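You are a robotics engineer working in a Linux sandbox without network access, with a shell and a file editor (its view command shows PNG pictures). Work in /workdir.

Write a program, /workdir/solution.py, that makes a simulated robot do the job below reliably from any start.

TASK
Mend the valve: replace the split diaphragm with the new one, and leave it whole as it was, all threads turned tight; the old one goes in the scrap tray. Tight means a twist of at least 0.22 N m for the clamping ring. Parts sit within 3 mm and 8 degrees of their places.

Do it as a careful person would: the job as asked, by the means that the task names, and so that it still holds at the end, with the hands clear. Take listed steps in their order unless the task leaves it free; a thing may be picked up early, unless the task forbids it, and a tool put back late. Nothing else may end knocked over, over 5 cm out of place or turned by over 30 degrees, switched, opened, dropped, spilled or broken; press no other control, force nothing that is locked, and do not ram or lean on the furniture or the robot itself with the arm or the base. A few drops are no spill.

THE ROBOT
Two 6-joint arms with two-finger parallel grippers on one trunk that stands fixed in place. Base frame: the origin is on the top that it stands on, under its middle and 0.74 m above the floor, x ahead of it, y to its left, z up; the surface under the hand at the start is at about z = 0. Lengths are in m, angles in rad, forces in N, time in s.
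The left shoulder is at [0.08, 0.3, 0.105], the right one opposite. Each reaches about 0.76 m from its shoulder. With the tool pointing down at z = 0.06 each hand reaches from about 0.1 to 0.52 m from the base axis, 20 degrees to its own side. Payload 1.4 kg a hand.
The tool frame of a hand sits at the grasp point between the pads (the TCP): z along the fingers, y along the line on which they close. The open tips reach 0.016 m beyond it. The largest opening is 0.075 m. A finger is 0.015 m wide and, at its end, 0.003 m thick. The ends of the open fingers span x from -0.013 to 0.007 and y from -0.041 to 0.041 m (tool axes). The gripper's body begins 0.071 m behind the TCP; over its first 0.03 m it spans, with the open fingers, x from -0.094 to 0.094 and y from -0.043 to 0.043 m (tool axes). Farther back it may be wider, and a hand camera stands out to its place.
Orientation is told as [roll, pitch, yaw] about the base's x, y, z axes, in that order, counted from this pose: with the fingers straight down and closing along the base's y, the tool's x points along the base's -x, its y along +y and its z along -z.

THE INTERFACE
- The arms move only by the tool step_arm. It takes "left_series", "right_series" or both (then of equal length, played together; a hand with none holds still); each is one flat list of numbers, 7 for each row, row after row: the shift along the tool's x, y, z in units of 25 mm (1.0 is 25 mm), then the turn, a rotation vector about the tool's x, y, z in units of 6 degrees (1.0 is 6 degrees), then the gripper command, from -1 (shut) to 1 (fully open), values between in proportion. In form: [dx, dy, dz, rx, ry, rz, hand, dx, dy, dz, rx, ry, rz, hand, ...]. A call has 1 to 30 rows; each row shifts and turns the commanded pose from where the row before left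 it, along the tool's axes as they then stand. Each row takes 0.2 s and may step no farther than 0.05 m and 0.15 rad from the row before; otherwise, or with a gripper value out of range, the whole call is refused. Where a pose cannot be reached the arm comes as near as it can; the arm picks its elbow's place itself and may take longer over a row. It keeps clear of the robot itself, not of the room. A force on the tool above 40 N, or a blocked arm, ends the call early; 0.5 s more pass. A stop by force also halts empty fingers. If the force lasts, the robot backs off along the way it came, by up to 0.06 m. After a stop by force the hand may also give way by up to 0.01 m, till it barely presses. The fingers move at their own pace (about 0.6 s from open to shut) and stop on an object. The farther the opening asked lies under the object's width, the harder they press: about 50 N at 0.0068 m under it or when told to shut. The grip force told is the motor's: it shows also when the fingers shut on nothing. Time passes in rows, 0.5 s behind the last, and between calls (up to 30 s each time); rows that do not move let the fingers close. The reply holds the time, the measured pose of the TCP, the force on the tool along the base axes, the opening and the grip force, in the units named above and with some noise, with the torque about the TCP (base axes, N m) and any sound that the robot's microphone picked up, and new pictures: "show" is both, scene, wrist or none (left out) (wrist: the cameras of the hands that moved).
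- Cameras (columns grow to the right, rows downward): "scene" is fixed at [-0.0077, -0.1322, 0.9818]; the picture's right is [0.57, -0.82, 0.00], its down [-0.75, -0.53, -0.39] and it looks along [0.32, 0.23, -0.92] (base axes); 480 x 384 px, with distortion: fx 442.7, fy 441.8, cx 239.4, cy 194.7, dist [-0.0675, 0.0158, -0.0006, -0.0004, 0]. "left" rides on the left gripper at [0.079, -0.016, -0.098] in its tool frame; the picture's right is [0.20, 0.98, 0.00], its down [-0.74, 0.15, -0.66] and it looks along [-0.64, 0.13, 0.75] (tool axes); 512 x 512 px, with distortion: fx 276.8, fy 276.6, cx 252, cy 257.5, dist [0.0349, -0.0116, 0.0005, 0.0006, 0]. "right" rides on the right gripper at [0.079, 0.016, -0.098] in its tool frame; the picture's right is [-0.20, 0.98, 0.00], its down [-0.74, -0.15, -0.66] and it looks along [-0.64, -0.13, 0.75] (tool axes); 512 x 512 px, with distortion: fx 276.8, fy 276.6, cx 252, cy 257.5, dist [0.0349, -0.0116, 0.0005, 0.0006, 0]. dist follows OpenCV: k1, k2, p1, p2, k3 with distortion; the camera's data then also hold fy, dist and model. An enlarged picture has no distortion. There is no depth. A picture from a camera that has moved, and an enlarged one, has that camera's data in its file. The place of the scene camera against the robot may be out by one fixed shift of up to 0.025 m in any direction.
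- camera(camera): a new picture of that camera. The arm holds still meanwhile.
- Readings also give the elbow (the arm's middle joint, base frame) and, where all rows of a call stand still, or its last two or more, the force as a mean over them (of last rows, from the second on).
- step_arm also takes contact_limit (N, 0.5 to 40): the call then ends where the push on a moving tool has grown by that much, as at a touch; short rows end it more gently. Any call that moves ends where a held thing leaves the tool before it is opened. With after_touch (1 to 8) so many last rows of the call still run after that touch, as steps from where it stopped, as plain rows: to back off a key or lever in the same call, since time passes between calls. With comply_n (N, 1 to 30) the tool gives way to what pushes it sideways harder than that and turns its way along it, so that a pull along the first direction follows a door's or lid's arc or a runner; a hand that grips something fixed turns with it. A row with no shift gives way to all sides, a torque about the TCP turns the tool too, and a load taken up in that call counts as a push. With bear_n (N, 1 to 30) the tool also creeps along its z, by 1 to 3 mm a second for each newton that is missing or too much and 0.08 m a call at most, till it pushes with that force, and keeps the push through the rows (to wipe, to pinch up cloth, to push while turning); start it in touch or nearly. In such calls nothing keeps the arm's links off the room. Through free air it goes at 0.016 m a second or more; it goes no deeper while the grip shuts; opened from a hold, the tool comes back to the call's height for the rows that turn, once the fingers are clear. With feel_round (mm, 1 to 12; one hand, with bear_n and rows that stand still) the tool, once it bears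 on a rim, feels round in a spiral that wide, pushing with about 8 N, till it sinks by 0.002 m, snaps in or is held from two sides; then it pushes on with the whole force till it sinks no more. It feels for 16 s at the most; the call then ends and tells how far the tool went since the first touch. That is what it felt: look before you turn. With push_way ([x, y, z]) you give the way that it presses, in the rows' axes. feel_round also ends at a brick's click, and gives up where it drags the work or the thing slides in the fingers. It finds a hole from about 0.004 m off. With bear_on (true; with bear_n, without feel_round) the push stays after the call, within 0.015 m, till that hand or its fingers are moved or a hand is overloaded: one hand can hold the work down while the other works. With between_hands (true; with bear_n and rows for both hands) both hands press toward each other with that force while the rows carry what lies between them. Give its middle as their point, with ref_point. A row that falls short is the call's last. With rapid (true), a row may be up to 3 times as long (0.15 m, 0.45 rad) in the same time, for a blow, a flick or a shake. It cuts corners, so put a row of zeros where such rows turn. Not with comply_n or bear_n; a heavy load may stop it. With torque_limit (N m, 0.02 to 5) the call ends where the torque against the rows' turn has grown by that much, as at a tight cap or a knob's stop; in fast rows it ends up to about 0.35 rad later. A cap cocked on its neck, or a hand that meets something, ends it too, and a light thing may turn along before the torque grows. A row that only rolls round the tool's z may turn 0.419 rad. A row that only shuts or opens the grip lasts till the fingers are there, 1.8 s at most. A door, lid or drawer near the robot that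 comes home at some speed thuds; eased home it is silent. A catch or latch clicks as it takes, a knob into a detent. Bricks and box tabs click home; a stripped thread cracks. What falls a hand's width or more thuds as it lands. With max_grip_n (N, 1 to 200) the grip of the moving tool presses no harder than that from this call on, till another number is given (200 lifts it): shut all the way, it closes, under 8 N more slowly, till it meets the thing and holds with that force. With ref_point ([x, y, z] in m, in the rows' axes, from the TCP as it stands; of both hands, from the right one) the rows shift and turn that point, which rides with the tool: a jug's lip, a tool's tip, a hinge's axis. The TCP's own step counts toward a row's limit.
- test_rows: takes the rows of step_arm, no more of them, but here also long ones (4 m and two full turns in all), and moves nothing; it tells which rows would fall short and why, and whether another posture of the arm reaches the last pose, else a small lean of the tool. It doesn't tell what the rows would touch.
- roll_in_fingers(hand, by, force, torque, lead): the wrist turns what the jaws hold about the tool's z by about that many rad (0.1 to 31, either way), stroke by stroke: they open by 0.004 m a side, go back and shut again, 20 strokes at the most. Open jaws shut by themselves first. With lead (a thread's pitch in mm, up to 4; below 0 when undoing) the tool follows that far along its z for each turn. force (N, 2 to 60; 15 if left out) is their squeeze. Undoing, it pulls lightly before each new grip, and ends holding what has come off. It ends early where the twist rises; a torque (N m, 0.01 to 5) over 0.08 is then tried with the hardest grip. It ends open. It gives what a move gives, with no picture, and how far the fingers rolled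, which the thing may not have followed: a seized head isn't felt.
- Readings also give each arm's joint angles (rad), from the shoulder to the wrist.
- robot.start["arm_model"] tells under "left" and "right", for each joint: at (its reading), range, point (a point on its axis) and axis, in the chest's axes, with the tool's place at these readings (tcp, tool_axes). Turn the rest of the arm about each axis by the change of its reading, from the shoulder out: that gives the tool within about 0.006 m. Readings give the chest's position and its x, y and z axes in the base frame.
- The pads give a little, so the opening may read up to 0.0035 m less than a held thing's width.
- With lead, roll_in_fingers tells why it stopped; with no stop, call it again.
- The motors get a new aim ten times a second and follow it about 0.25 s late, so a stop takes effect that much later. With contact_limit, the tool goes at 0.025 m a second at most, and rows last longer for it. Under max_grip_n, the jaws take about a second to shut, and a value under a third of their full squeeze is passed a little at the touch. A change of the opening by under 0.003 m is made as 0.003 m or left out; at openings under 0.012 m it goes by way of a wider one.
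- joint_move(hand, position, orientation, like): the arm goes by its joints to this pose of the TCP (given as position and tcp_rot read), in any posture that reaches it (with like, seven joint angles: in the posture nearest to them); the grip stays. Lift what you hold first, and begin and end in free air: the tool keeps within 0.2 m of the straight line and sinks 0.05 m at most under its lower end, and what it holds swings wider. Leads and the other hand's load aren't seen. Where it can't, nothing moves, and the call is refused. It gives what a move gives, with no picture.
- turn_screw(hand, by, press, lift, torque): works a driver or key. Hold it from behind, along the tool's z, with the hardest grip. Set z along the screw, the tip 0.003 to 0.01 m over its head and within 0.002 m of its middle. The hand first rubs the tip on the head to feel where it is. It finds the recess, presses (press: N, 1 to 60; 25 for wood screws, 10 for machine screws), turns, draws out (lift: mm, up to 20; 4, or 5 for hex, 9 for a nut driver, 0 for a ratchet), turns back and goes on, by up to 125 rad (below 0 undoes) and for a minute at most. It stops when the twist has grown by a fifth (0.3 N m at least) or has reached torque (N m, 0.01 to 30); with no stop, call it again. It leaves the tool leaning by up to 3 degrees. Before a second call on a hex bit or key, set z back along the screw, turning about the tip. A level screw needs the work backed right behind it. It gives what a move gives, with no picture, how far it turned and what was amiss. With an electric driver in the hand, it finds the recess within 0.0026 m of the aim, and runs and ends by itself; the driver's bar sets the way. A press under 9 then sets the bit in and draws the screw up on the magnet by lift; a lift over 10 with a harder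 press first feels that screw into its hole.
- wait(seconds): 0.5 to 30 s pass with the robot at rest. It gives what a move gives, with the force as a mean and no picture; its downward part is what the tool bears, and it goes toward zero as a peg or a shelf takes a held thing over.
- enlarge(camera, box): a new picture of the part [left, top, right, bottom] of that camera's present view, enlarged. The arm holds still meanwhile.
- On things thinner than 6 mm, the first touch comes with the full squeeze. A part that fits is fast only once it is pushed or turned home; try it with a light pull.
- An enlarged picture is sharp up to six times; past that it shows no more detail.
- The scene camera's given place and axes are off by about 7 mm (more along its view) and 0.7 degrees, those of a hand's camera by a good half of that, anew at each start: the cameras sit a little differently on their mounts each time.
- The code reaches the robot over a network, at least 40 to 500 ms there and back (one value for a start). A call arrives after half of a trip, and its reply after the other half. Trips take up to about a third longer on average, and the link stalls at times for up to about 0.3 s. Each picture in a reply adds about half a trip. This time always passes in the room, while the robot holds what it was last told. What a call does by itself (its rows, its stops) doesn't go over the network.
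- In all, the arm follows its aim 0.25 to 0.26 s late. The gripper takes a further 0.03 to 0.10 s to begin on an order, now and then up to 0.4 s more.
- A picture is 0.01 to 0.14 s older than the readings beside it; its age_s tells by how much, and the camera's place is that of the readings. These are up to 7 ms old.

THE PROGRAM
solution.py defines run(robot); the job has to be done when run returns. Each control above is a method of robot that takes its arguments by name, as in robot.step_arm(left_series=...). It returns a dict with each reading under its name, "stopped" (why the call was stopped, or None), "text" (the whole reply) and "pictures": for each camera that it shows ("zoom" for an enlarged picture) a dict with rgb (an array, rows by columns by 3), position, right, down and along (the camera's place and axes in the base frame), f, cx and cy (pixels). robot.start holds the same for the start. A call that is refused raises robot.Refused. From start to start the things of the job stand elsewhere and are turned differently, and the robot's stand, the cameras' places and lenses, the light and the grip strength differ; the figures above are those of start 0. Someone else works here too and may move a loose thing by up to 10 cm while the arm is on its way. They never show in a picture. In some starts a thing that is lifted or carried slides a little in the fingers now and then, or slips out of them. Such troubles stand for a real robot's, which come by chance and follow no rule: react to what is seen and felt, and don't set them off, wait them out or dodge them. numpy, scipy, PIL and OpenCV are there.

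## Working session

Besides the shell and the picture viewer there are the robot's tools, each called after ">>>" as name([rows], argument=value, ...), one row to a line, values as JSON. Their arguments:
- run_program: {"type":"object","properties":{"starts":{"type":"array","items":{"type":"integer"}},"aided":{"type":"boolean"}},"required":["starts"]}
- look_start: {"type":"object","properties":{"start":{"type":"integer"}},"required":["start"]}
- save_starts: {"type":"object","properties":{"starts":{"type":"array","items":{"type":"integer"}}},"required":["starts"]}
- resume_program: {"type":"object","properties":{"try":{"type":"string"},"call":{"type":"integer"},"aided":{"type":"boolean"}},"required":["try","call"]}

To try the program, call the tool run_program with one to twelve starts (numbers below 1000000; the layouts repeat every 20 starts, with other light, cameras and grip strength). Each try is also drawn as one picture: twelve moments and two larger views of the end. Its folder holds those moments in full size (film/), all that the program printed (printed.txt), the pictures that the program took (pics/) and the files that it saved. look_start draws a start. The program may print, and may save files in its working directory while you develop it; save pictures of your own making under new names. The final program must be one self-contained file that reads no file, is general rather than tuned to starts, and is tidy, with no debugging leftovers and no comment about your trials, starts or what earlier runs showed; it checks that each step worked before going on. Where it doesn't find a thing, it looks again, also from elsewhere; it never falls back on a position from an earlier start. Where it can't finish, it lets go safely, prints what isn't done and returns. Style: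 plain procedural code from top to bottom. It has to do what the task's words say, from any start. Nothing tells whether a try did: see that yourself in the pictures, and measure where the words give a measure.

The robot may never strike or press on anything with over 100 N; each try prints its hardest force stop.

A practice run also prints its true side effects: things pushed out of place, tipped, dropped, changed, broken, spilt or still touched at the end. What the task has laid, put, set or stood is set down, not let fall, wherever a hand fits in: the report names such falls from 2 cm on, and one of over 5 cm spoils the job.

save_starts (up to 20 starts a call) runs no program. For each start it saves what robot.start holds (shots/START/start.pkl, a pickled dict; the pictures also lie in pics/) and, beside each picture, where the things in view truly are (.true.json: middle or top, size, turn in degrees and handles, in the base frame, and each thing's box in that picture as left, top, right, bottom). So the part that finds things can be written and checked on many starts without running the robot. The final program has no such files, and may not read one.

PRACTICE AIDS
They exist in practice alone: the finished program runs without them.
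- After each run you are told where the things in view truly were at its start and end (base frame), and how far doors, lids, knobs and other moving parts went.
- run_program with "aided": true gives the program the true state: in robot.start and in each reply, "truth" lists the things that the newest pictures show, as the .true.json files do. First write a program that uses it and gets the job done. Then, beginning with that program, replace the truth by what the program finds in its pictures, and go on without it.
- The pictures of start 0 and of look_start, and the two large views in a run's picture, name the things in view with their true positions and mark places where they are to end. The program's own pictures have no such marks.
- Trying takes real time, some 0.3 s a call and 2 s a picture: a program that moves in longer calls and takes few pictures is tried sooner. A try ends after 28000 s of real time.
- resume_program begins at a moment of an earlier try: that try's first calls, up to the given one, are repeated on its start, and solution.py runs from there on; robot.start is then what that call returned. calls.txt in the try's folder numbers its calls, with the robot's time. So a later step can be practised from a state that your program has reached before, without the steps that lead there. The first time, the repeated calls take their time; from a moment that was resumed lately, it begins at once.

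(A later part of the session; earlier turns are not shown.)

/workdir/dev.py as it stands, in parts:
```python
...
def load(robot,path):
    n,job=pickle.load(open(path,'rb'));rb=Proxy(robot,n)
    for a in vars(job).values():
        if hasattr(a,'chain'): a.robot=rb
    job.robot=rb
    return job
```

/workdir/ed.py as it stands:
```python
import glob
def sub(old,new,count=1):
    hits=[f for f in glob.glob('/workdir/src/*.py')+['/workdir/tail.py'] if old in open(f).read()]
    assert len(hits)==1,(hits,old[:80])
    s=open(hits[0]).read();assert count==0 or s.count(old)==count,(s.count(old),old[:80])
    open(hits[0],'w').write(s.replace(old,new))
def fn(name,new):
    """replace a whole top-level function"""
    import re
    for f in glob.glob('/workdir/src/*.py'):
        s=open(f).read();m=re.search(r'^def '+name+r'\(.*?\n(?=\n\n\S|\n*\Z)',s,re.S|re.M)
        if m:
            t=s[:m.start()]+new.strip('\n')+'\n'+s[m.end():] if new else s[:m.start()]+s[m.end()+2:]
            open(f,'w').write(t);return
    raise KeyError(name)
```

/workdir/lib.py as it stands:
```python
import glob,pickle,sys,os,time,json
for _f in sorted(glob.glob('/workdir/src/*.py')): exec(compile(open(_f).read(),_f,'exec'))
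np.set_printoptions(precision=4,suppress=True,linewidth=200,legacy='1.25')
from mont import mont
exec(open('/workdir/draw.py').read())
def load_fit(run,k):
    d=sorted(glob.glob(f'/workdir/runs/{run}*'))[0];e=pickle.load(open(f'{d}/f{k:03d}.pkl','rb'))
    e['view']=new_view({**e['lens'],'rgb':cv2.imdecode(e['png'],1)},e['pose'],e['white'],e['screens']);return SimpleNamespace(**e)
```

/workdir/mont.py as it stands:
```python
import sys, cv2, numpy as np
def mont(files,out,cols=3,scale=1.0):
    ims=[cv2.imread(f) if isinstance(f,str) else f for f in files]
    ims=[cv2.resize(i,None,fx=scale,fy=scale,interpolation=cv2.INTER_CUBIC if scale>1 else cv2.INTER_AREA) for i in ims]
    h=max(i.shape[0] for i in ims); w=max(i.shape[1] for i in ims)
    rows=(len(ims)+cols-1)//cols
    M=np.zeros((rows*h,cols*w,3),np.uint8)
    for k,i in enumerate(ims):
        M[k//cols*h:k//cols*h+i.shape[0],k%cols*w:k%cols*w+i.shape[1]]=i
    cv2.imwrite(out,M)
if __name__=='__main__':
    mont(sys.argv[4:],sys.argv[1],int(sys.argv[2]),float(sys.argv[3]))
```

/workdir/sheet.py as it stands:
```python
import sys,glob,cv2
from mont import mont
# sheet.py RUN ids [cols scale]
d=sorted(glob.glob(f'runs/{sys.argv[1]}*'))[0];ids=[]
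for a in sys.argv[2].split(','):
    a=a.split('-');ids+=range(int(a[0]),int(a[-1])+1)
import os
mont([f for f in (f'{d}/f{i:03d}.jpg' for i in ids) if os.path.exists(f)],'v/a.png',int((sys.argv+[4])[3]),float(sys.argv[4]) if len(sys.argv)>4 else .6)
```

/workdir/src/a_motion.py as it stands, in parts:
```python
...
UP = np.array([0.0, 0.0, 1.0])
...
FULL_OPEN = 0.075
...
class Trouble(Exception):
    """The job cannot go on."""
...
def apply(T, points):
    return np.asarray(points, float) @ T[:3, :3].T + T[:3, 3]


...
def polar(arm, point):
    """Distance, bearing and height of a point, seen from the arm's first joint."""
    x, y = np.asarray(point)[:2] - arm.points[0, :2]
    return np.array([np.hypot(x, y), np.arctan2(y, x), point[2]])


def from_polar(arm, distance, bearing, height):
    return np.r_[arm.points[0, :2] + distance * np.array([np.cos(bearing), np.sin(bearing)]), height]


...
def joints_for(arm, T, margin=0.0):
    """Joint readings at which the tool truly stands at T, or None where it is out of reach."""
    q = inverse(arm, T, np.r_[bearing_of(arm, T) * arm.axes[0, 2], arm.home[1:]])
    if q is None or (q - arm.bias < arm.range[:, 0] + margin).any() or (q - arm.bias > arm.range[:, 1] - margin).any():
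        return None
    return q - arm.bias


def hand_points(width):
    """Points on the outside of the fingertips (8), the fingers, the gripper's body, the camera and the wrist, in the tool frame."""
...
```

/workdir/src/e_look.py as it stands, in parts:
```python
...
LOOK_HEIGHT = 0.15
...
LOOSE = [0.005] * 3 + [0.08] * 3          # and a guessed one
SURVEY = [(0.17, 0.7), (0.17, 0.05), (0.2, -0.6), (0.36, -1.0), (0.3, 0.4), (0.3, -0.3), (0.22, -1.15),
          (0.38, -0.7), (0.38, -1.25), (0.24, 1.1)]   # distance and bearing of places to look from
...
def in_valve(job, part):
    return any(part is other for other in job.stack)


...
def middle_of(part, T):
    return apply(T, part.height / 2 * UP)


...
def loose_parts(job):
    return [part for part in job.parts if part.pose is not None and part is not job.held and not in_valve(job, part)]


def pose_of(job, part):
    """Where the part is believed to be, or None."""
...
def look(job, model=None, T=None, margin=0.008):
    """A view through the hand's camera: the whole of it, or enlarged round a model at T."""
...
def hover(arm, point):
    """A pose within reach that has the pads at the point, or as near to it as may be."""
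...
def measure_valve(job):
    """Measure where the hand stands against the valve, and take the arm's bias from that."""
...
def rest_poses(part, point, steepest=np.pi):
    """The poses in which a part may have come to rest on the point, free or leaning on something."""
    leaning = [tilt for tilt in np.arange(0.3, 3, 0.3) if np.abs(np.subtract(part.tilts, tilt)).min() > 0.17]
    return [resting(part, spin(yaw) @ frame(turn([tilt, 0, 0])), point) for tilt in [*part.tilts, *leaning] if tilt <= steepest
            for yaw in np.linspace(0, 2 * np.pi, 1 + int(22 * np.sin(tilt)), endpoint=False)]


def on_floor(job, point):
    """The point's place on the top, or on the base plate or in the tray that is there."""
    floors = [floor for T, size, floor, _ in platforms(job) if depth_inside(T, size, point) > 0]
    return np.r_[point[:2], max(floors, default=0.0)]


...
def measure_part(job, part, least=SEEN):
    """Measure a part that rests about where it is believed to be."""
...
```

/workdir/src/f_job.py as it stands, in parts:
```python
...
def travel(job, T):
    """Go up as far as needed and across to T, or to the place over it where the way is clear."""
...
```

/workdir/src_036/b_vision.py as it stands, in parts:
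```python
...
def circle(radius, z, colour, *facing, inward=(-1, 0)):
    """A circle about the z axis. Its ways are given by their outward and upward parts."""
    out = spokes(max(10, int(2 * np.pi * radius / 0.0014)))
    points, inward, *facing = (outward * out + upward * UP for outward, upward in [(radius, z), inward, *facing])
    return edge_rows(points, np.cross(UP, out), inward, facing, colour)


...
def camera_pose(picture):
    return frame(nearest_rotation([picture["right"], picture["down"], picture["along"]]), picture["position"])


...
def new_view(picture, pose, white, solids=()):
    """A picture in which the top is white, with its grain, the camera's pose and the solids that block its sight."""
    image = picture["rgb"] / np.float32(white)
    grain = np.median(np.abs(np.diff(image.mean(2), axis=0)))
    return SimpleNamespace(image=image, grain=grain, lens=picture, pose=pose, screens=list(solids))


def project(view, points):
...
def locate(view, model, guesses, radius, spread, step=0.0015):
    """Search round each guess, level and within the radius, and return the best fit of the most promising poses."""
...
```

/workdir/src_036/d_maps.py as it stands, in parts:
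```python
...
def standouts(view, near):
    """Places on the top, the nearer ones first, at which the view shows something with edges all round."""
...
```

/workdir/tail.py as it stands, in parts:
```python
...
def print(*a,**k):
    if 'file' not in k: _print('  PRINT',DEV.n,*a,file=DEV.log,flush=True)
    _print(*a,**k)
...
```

```bash
cd /workdir && grep "VALVE\|LIES\|NUDGE\|PRINT\|nudge\|search_valve" runs/038_start102/log.txt | sed 's/  */ /g' | cut -c1-200
```

```text
 move travel<search_valve err=[-0.4 1.3 2.8] n=250 t=505 tip=[265.1 46.5 182.8] F=[-0.67, 0.41, -0.95] Tz=-0.06 w=75.1 pull=[ -2 -22 -1 3 5 -9]
 fit 69 n=251 search_valve<measure_valve share=0.96 at=[215.9 105. 0.6] tilt=0.005 off=[-49.5 59.8 0.6 1.5 -4.6 479. ]
 PRINT 251 Trying to valve: the valve is not seen where it was
VALVE [ 0.5 -0.2 0. 0. 0. 9. ]
LIES [ 8.6 -44.7 27.6] 0.0010776947006255221 (1.0, 0.1)
NUDGE new diaphragm [252. 132.7 27.6] [231.9 152.9 27.9] [260.1 124.6 27.9]
 set_fingers nudge<nudge [0, 10] n=275 t=556 tip=[242.7 145. 104.4] F=[-0.87, 0.76, -0.72] Tz=-0.04 w=0.0 pull=[ -1 7 -10 8 6 5]
 move travel<nudge err=[ 0.2 -0.6 -0.7] n=276 t=557 tip=[232. 152.3 72.3] F=[1.48, -0.57, 0.22] Tz=0.01 w=0.0 pull=[ 5 -16 11 -11 6 -16]
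 move descend<nudge err=[ 0.8 -0.8 1.7] n=277 t=559 tip=[232.7 152. 62. ] F=[0.13, 0.29, 0.44] Tz=0.03 w=0.0 pull=[ 4 8 17 -14 7 -15]
 move descend<nudge err=[ 1.3 -1.3 1.7] n=278 t=561 tip=[233.2 151.5 50. ] F=[-0.1, 0.28, 0.54] Tz=0.02 w=0.0 pull=[ 3 6 18 -14 7 -12]
 move descend<nudge err=[ 0.8 -0.9 2. ] n=279 t=563 tip=[232.6 151.9 38.4] F=[0.04, 0.36, 0.87] Tz=0.02 w=0.0 pull=[ 3 9 18 -16 10 -13]
 move descend<nudge err=[ 1. -0.9 1.5] n=280 t=565 tip=[232.9 151.9 29.4] F=[0.15, 0.47, 1.06] Tz=-0.03 w=0.0 pull=[ 2 11 14 -11 8 5]
 descend nudge<nudge [] 1.5 n=280 t=565 tip=[232.9 151.9 29.4] F=[0.15, 0.47, 1.06] Tz=-0.03 w=0.0 pull=[ 2 11 14 -11 8 5]
 move nudge<nudge err=[-4.4 3.8 2.5] n=281 t=569 tip=[255.7 128.4 30.4] F=[-1.27, 2.21, 0.09] Tz=-0.01 w=0.0 pull=[ 7 12 -12 -15 -6 4]
 move travel<nudge err=[ 0.1 0.4 -1.9] n=282 t=571 tip=[255.8 128.8 71.1] F=[-0.11, 0.39, -0.76] Tz=-0.01 w=0.0 pull=[ 4 -22 -15 13 -6 4]
 move travel<nudge err=[-0. -0. -1.4] n=283 t=573 tip=[255.7 128.3 71.6] F=[0.26, -0.2, -1.1] Tz=-0.02 w=0.0 pull=[ 3 -27 -9 8 -8 7]
LIES [272.4 108.4 27.9] 0.0022965433010719667 (0.0, 0.1)
LIES [-24.2 35.8 23. ] 0.00042044939737701425 (-1.5000000000000002, 0.0)
 PRINT 389 core tube: it is not seen where it was
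LIES [ 2.6 -100.3 13.6] 1.822164313603861 (3.141592653589793, -0.6000000000000001)
NUDGE core tube [304.4 152.5 13.6] [281.1 112.2 15.1] [301.1 146.8 15.1]
 set_fingers nudge<nudge [0, 10] n=395 t=781 tip=[310.8 150.2 105.2] F=[-1.55, 0.45, -0.69] Tz=0.01 w=0.0 pull=[ 0 0 0 -12 11 -3]
 move travel<nudge err=[ 0.9 -0.8 -0.5] n=396 t=783 tip=[282. 111.3 94.5] F=[1.45, -0.7, 0.55] Tz=-0.04 w=0.0 pull=[ 12 -22 18 -14 13 8]
 move descend<nudge err=[ 0.3 -0.3 0.5] n=397 t=785 tip=[281.4 111.8 83. ] F=[0.88, -0.71, 0.87] Tz=0.03 w=0.0 pull=[ 8 -17 18 -13 9 -6]
 move descend<nudge err=[ 0.6 -1. 1.8] n=398 t=787 tip=[281.7 111.2 72.3] F=[0.15, 0.22, 0.98] Tz=-0.02 w=0.0 pull=[ 7 6 20 -14 9 -6]
 move descend<nudge err=[-0. -0.5 1.6] n=399 t=789 tip=[281.1 111.7 60.1] F=[-0.03, -0.25, 0.91] Tz=0.01 w=0.0 pull=[ 8 8 18 -16 15 -7]
 move descend<nudge err=[ 0.5 -0.8 2.2] n=400 t=791 tip=[281.6 111.4 48.7] F=[-0.23, 0.16, 0.99] Tz=-0.01 w=0.0 pull=[ 9 7 22 -18 14 -7]
 move descend<nudge err=[ 0.4 -1.3 1.9] n=401 t=793 tip=[281.6 110.9 36.4] F=[0.44, -0.1, 0.93] Tz=0.05 w=0.0 pull=[ 6 5 22 -17 10 -8]
 move descend<nudge err=[ 0.8 -0.3 1.5] n=402 t=795 tip=[282. 111.9 23.9] F=[0.14, 0.07, 0.84] Tz=0.02 w=0.0 pull=[ 6 5 20 -16 11 -5]
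 move descend<nudge err=[ 0.7 -0.7 1. ] n=403 t=796 tip=[281.9 111.4 16.1] F=[-0.26, -0.04, 0.88] Tz=0.04 w=0.0 pull=[ 7 4 19 -13 -4 -3]
 descend nudge<nudge [] 1.0 n=403 t=796 tip=[281.9 111.4 16.1] F=[-0.26, -0.04, 0.88] Tz=0.04 w=0.0 pull=[ 7 4 19 -13 -4 -3]
 move nudge<nudge err=[ 0.5 -1.9 0.7] n=404 t=801 tip=[301.6 145. 15.8] F=[0.76, -1.22, 0.29] Tz=0.02 w=0.0 pull=[ -4 -21 20 -13 2 -11]
 move travel<nudge err=[-2. 1.9 -3.5] n=405 t=804 tip=[299.6 146.8 91.5] F=[-0.22, -0.53, -1.02] Tz=0.0 w=0.0 pull=[ 0 -20 -17 19 3 -1]
 move travel<nudge err=[-0.2 0.1 -0.4] n=406 t=805 tip=[301.4 145.1 94.6] F=[-0.55, -0.23, -1.36] Tz=-0.02 w=0.0 pull=[ -1 -17 -14 18 -7 9]
LIES [310.7 183.3 13.4] 1.8273741139479585 (3.141592653589793, -0.6000000000000001)
 PRINT 469 calls 469 real 245
```

```bash
cd /workdir && cat > /tmp/t.py <<'EOF'
from plan import *
for s in range(20):
    tr={}
    for f in glob.glob(f'shots/{s}/pics/*.true.json'):
        d=json.load(open(f));d=d if isinstance(d,list) else d.get('things',d)
        for t in d: tr[t['name']]=t
    t=tr['solenoid valve leaflet'];print(s,{k:v for k,v in t.items() if k not in('name','box')},'tray',tr['valve repair tray']['centre'][:2],'valve',tr['returned valve body']['centre'][:2])
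EOF
./py /tmp/t.py
```

```text
0 {'centre': [0.603, 0.131, 0.133], 'size': [0.42, 0.193, 0.265], 'yaw': -94.0, 'tilt': 0, 'foot_top_z': [0.0, 0.265]} tray [0.298, 0.293] valve [0.198, 0.054]
1 {'centre': [0.579, 0.09, 0.133], 'size': [0.42, 0.193, 0.265], 'yaw': -80.0, 'tilt': 0, 'foot_top_z': [0.0, 0.265]} tray [0.303, 0.4] valve [0.281, 0.124]
2 {'centre': [0.587, 0.232, 0.133], 'size': [0.42, 0.193, 0.265], 'yaw': -95.0, 'tilt': 0, 'foot_top_z': [0.0, 0.265]} tray [0.317, 0.378] valve [0.223, 0.108]
3 {'centre': [0.609, 0.058, 0.133], 'size': [0.42, 0.193, 0.265], 'yaw': -89.0, 'tilt': 0, 'foot_top_z': [0.0, 0.265]} tray [0.337, 0.356] valve [0.291, 0.114]
4 {'centre': [0.626, 0.174, 0.133], 'size': [0.42, 0.193, 0.265], 'yaw': -89.0, 'tilt': 0, 'foot_top_z': [0.0, 0.265]} tray [0.342, 0.496] valve [0.343, 0.201]
5 {'centre': [0.565, 0.15, 0.133], 'size': [0.42, 0.193, 0.265], 'yaw': -90.0, 'tilt': 0, 'foot_top_z': [0.0, 0.265]} tray [0.33, 0.324] valve [0.354, 0.085]
6 {'centre': [0.564, 0.286, 0.133], 'size': [0.42, 0.193, 0.265], 'yaw': -88.0, 'tilt': 0, 'foot_top_z': [0.0, 0.265]} tray [0.294, 0.393] valve [0.274, 0.144]
7 {'centre': [0.583, 0.154, 0.133], 'size': [0.42, 0.193, 0.265], 'yaw': -80.0, 'tilt': 0, 'foot_top_z': [0.0, 0.265]} tray [0.295, 0.467] valve [0.276, 0.147]
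8 {'centre': [0.611, 0.213, 0.133], 'size': [0.42, 0.193, 0.265], 'yaw': -87.0, 'tilt': 0, 'foot_top_z': [0.0, 0.265]} tray [0.337, 0.448] valve [0.409, 0.169]
9 {'centre': [0.537, 0.123, 0.133], 'size': [0.42, 0.193, 0.265], 'yaw': -88.0, 'tilt': 0, 'foot_top_z': [0.0, 0.265]} tray [0.299, 0.258] valve [0.235, 0.01]
10 {'centre': [0.619, 0.131, 0.133], 'size': [0.42, 0.193, 0.265], 'yaw': -93.0, 'tilt': 0, 'foot_top_z': [0.0, 0.265]} tray [0.367, 0.389] valve [0.197, 0.073]
11 {'centre': [0.575, -0.014, 0.133], 'size': [0.42, 0.193, 0.265], 'yaw': -91.0, 'tilt': 0, 'foot_top_z': [0.0, 0.265]} tray [0.353, 0.354] valve [0.219, 0.066]
12 {'centre': [0.588, -0.032, 0.133], 'size': [0.42, 0.193, 0.265], 'yaw': -90.0, 'tilt': 0, 'foot_top_z': [0.0, 0.265]} tray [0.37, 0.362] valve [0.23, 0.05]
13 {'centre': [0.522, 0.205, 0.133], 'size': [0.42, 0.193, 0.265], 'yaw': -89.0, 'tilt': 0, 'foot_top_z': [0.0, 0.265]} tray [0.295, 0.361] valve [0.177, 0.068]
14 {'centre': [0.536, 0.0, 0.133], 'size': [0.42, 0.193, 0.265], 'yaw': -89.0, 'tilt': 0, 'foot_top_z': [0.0, 0.265]} tray [0.253, 0.367] valve [0.341, 0.096]
15 {'centre': [0.548, 0.108, 0.133], 'size': [0.42, 0.193, 0.265], 'yaw': -95.0, 'tilt': 0, 'foot_top_z': [0.0, 0.265]} tray [0.283, 0.451] valve [0.316, 0.151]
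16 {'centre': [0.622, 0.027, 0.133], 'size': [0.42, 0.193, 0.265], 'yaw': -91.0, 'tilt': 0, 'foot_top_z': [0.0, 0.265]} tray [0.32, 0.323] valve [0.402, 0.082]
17 {'centre': [0.596, 0.143, 0.133], 'size': [0.42, 0.193, 0.265], 'yaw': -96.0, 'tilt': 0, 'foot_top_z': [0.0, 0.265]} tray [0.328, 0.465] valve [0.303, 0.153]
18 {'centre': [0.526, 0.219, 0.133], 'size': [0.42, 0.193, 0.265], 'yaw': -89.0, 'tilt': 0, 'foot_top_z': [0.0, 0.265]} tray [0.211, 0.483] valve [0.275, 0.189]
19 {'centre': [0.564, 0.168, 0.133], 'size': [0.42, 0.193, 0.265], 'yaw': -92.0, 'tilt': 0, 'foot_top_z': [0.0, 0.265]} tray [0.309, 0.382] valve [0.348, 0.1]
```

```bash
cd /workdir && python - <<'EOF'
import cv2,glob,numpy as np
ims=[cv2.imread(f) for f in ['shots/13/pics/000_scene.png','shots/9/pics/000_scene.png','shots/18/pics/000_scene.png']]
cv2.imwrite('v/a.png',np.hstack(ims))
EOF
```

```text
(no output)
```

View /workdir/v/a.png

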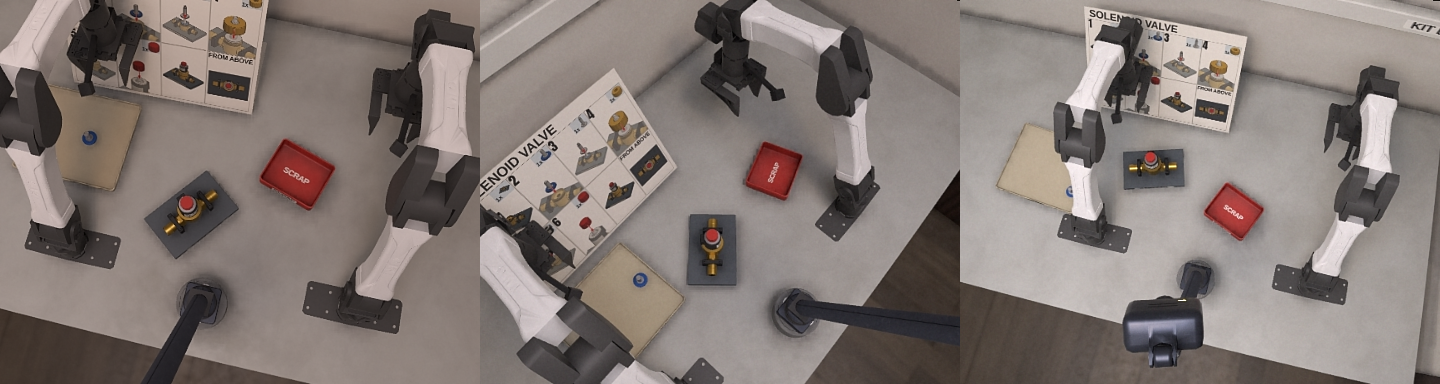

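```bash
cd /workdir && cat > /tmp/t.py <<'EOF'
from lib import *
ims=[]
for s in (13,9,18,0,5,16):
    st=pickle.load(open(f'shots/{s}/start.pkl','rb'));sc=st['pictures']['scene'];v=new_view(sc,camera_pose(sc),np.ones(3));im=np.ascontiguousarray(sc['rgb'][...,::-1])
    print(s,sc['position'])
    for x in np.arange(-.1,.21,.05):
        for y in np.arange(-.1,.11,.05):
            u=project(v,np.array([x,y,0.]));cv2.circle(im,tuple(int(a) for a in u),3 if abs(x)+abs(y)<1e-6 else 1,(0,255,0),-1)
    for z in np.arange(0,.6,.05):
        u=project(v,np.array([0,0,z]));cv2.circle(im,tuple(int(a) for a in u),1,(0,255,255),-1)
    ims.append(im)
cv2.imwrite('v/a.png',np.vstack([np.hstack(ims[:3]),np.hstack(ims[3:])]))
EOF
./py /tmp/t.py
```

```text
13 [-0.0104 -0.075   0.9992]
9 [0.0339 0.2128 0.929 ]
18 [-0.1191 -0.04    1.3184]
0 [-0.0077 -0.1322  0.9818]
5 [-0.1157 -0.3927  0.7692]
16 [ 0.0581 -0.0832  0.8899]
```

View /workdir/v/a.png

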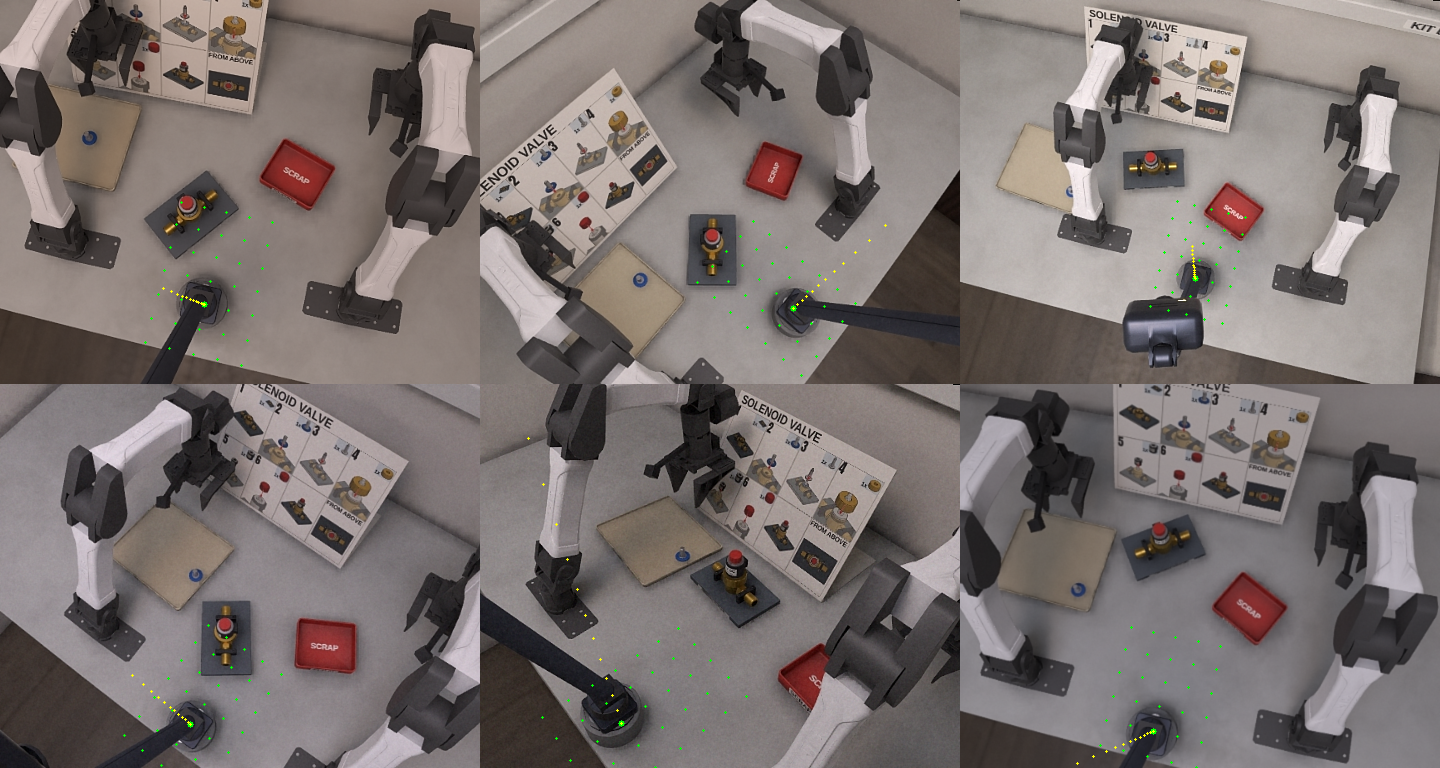

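```bash
cd /workdir && cat > /tmp/e.py <<'EOF'
from ed import *
fn('within_reach','''
def within_reach(arm, *poses, margin=0.04):
    """Whether the arm reaches all the poses, with the hand clear of the trunk and of its own foot and shoulder."""
    for T in poses:
        points = apply(T, hand_points(0.06))
        girth = np.interp(points[:, 2], [0.06, 0.08, 0.165, 0.235], [0.095, 0.077, 0.077, 0])
        crowded = (norm(points[:, :2] - arm.points[0, :2], axis=1) < girth) | (norm(points[:, :2], axis=1) < 0.06)
        if crowded.any() or polar(arm, T[:3, 3])[0] < 0.115 or joints_for(arm, T, margin) is None:
            return False
    return True
''')
fn('hunt','''
def hunt(job, part):
    """Look for a part from several places round where it was last, or round the tray, and then everywhere.

    Returns whether it was found.
    """
    def unclaimed(T):
        return all(norm(middle_of(part, T) - middle_of(other, other.pose)) > 0.015 for other in others)

    arm, last = job.arm, (job.tray if pose_of(job, part) is None else pose_of(job, part))[:3, 3]
    distance, bearing, _ = polar(arm, last)
    others = [other for other in loose_parts(job) if other is not part]
    nearby = [(max(0.1, distance - nearer), bearing + aside / distance)
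              for nearer, aside in [(0.03, 0), (0.09, 0.08), (0.09, -0.08), (-0.05, 0.08), (-0.05, -0.08), (0.13, 0)]]
    job.stack = [other for other in job.stack if other is not part]
    for place in nearby + SURVEY:
        part.pose = None
        travel(job, hover(arm, from_polar(arm, *place, LOOK_HEIGHT)))
        view = look(job, part.model)
        fits = [locate(view, part.model, rest_poses(part, on_floor(job, spot)), 0.015, LOOSE, 0.002)
                for spot in standouts(view, last)]
        for part.pose, share, _ in sorted(fits, key=lambda found: -found.score)[:4]:
            with suppress(Mishap):
                if share > 0.6 and unclaimed(part.pose) and unclaimed(measure_part(job, part, 0.7)):
                    return True
    part.pose = None
    return False
''')
fn('find','''
def find(job, part):
    """Go over a part and measure it. Hunt for one that is not where it was: it may also have dropped onto its seat."""
    arm = job.arm
    arm.opening = FULL_OPEN
    for _ in range(4):
        if pose_of(job, part) is not None:
            fitted = in_valve(job, part)
            height = part.height / 2 + (0.03 if fitted else 0.06)
            travel(job, hover(arm, middle_of(part, pose_of(job, part)) + height * UP))
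            if fitted:
                measure_valve(job)
            try:
                return measure_part(job, part)
            except Mishap as mishap:
                print(f"Looking for the {part.name}: {mishap}")
        if not hunt(job, part):
            job.stack.append(part)
    raise Trouble(f"the {part.name} was not found")
''')
EOF
./py /tmp/e.py; python lint.py; ./py plan.py | grep -c "FAIL\|REPARK\|NUDGE"; python sheet.py 036_start9 62,64,65,66,67 5 0.55
```

```text
unused []
lines 1657 longest 140 over 125: 19
0
```

View /workdir/v/a.png

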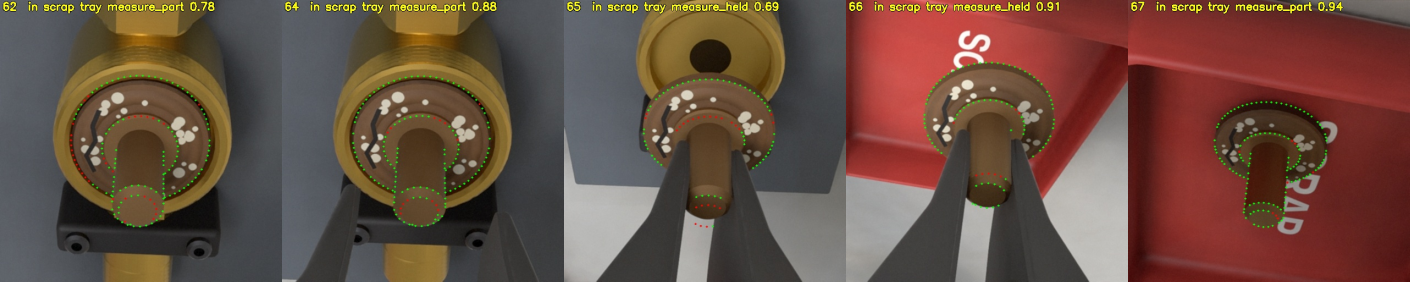

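```bash
cd /workdir && for f in src/*.py; do awk 'length>120{print}' $f; done
```

```text
    """Points on the outside of the fingertips (8), the fingers, the gripper's body, the camera and the wrist, in the tool frame."""
    fingers = [[x, side * (width / 2 + y), z] for back, y, z in sections for x in np.linspace(back, 0.007, 4) for side in (1, -1)]
    camera = [[x, y, z] for x, z in [(0.066, -0.11), (0.094, -0.085), (0.116, -0.111), (0.088, -0.136)] for y in (-0.04, -0.018, 0.004)]
    columns = [np.broadcast_to(column, points.shape) for column in (points, along, inward, facing[0], facing[-1], colour)]
             for (radius, bottom), (other, top) in zip(profile, profile[1:]) if radius == other and top - bottom > 0.004]
                      for (outward, upward), (radius, z) in zip(faces(profile), [profile[0], *profile]) for out in spokes(16)], axis=0)
    """The model of a part that is made of turned pieces, each a profile with its colour, and has more edges on its faces."""
    return np.stack([view.lens["f"] * x + view.lens["cx"], view.lens.get("fy", view.lens["f"]) * y + view.lens["cy"]], -1)
        edges += [segment(a + 0.06 * (b - a), a + 0.88 * (b - a), [0, -side, 0], DARK) for a, b in [(tip, knee), (knee, root)]]
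        edges += [segment([side * 0.085, -0.051, z], [side * 0.085, 0.051, z], [-side, 0, 0], SLATE, [facing * side, 0, 0])[::3]
        edges += [segment([a, side * 0.0551, z], [b, side * 0.0551, z], [0, -side, 0], SLATE, [0, facing * side, 0])[::3]
                  for a, b, z, facing in [(-0.081, -0.058, 0.005, 1), (0.058, 0.081, 0.005, 1), (-0.081, 0.081, PLATE_TOP, -1)]]
        edges += [placed_edges(circle(0.00126, 0.0409, DARK, ABOVE), shift(side * 0.03855, y)) for y in (0.01704, -0.01704)]
        solids += placed_solids([drum([(0.0103, 0), (0.0103, 0.068)])], frame(turn([0, side * np.pi / 2, 0]), (0, 0, 0.0258)))
                         [circle(0.017, 0.0017, DARK, BELOW, BESIDE, inward=ABOVE), circle(0.00845, 0.0009, DARK, BELOW),
                          circle(0.017, 0.0349, DARK, ABOVE, BESIDE, inward=BELOW), circle(0.00845, 0.0357, DARK, ABOVE)])
                        [circle(0.022, 0, ANY, BELOW), circle(0.0089, 0.02, ANY, ABOVE), circle(0.0237, 0.02, ANY, ABOVE, BESIDE)])
                        [circle(0.008, 0, ANY, BELOW), circle(*flange[0], ANY, BELOW, BESIDE), circle(*flange[1], ANY, ABOVE, BESIDE),
                         circle(*stem[1], ANY, BESIDE, BEVEL), circle(*tip[1], ANY, BESIDE, BEVEL), circle(*tip[2], ANY, ABOVE, BEVEL)])
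                        [circle(*washer[1], ANY, ABOVE, BESIDE), circle(*stem[1], ANY, BESIDE, BEVEL), circle(*stem[2], ANY, ABOVE, BEVEL)])
        scores = cv2.filter2D(np.float32(evidence), -1, np.float32(inside / inside.sum()), borderType=cv2.BORDER_CONSTANT)
    found = [locate(view, BODY, [shift(*blob.mean(0)) @ spin(yaw) for yaw in np.arange(0, np.pi, 0.07)], 0.021, spread, 0.0035)
        T, share, _ = locate(view, new_model([fingers.edges], []), [shift(z=z) @ tool for z in np.arange(-3, 4) * 0.003], 0.009, spread)
    job.white = job.white * white_of(200 * sample(view.image, project(view, apply(T, apply(inv(T), CELLS[band]) * [1, 1, 0]))[None])) / 200
    return [resting(part, spin(yaw) @ frame(turn([tilt, 0, 0])), point) for tilt in [*part.tilts, *leaning] if tilt <= steepest
    """The pose T, tipped about the part's middle to the nearest tilt at which it rests free, if that is within reach."""
    return T if in_valve(job, part) or upward + 2 * believed > 0 else T @ turn_about(part.height / 2 * UP, [0, np.pi, 0])
    points = np.vstack([PAD, hand_points(0.05)[16:]] + ([] if job.held is None else [apply(job.held.held, job.held.model.hull)]))
            fits = T[2, 2] < PLUMB or within_reach(arm, *[grip_pose(job, part, place, offset * (part is job.coil), lean + slack)
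        return clearance(T, part.width + PLAY, posts, TRAY_FLOOR) > 0.006 and within_reach(job.arm, T, shift(z=0.04) @ T)
    for lean, roll in [(0.1, 0), (0.2, 0), (0.3, 0), (0.4, 0), (0.5, 0), (0.5, 1.5), (0.6, 1.5), (0.7, 1.5), (0.8, 1.5)]:
    if norm(off[:2, 3]) > 0.0025 or off[2, 3] > proud + 0.003 or tilt_of(off) > 0.1 or part is job.coil and abs(yaw_of(off)) > 0.09:
```

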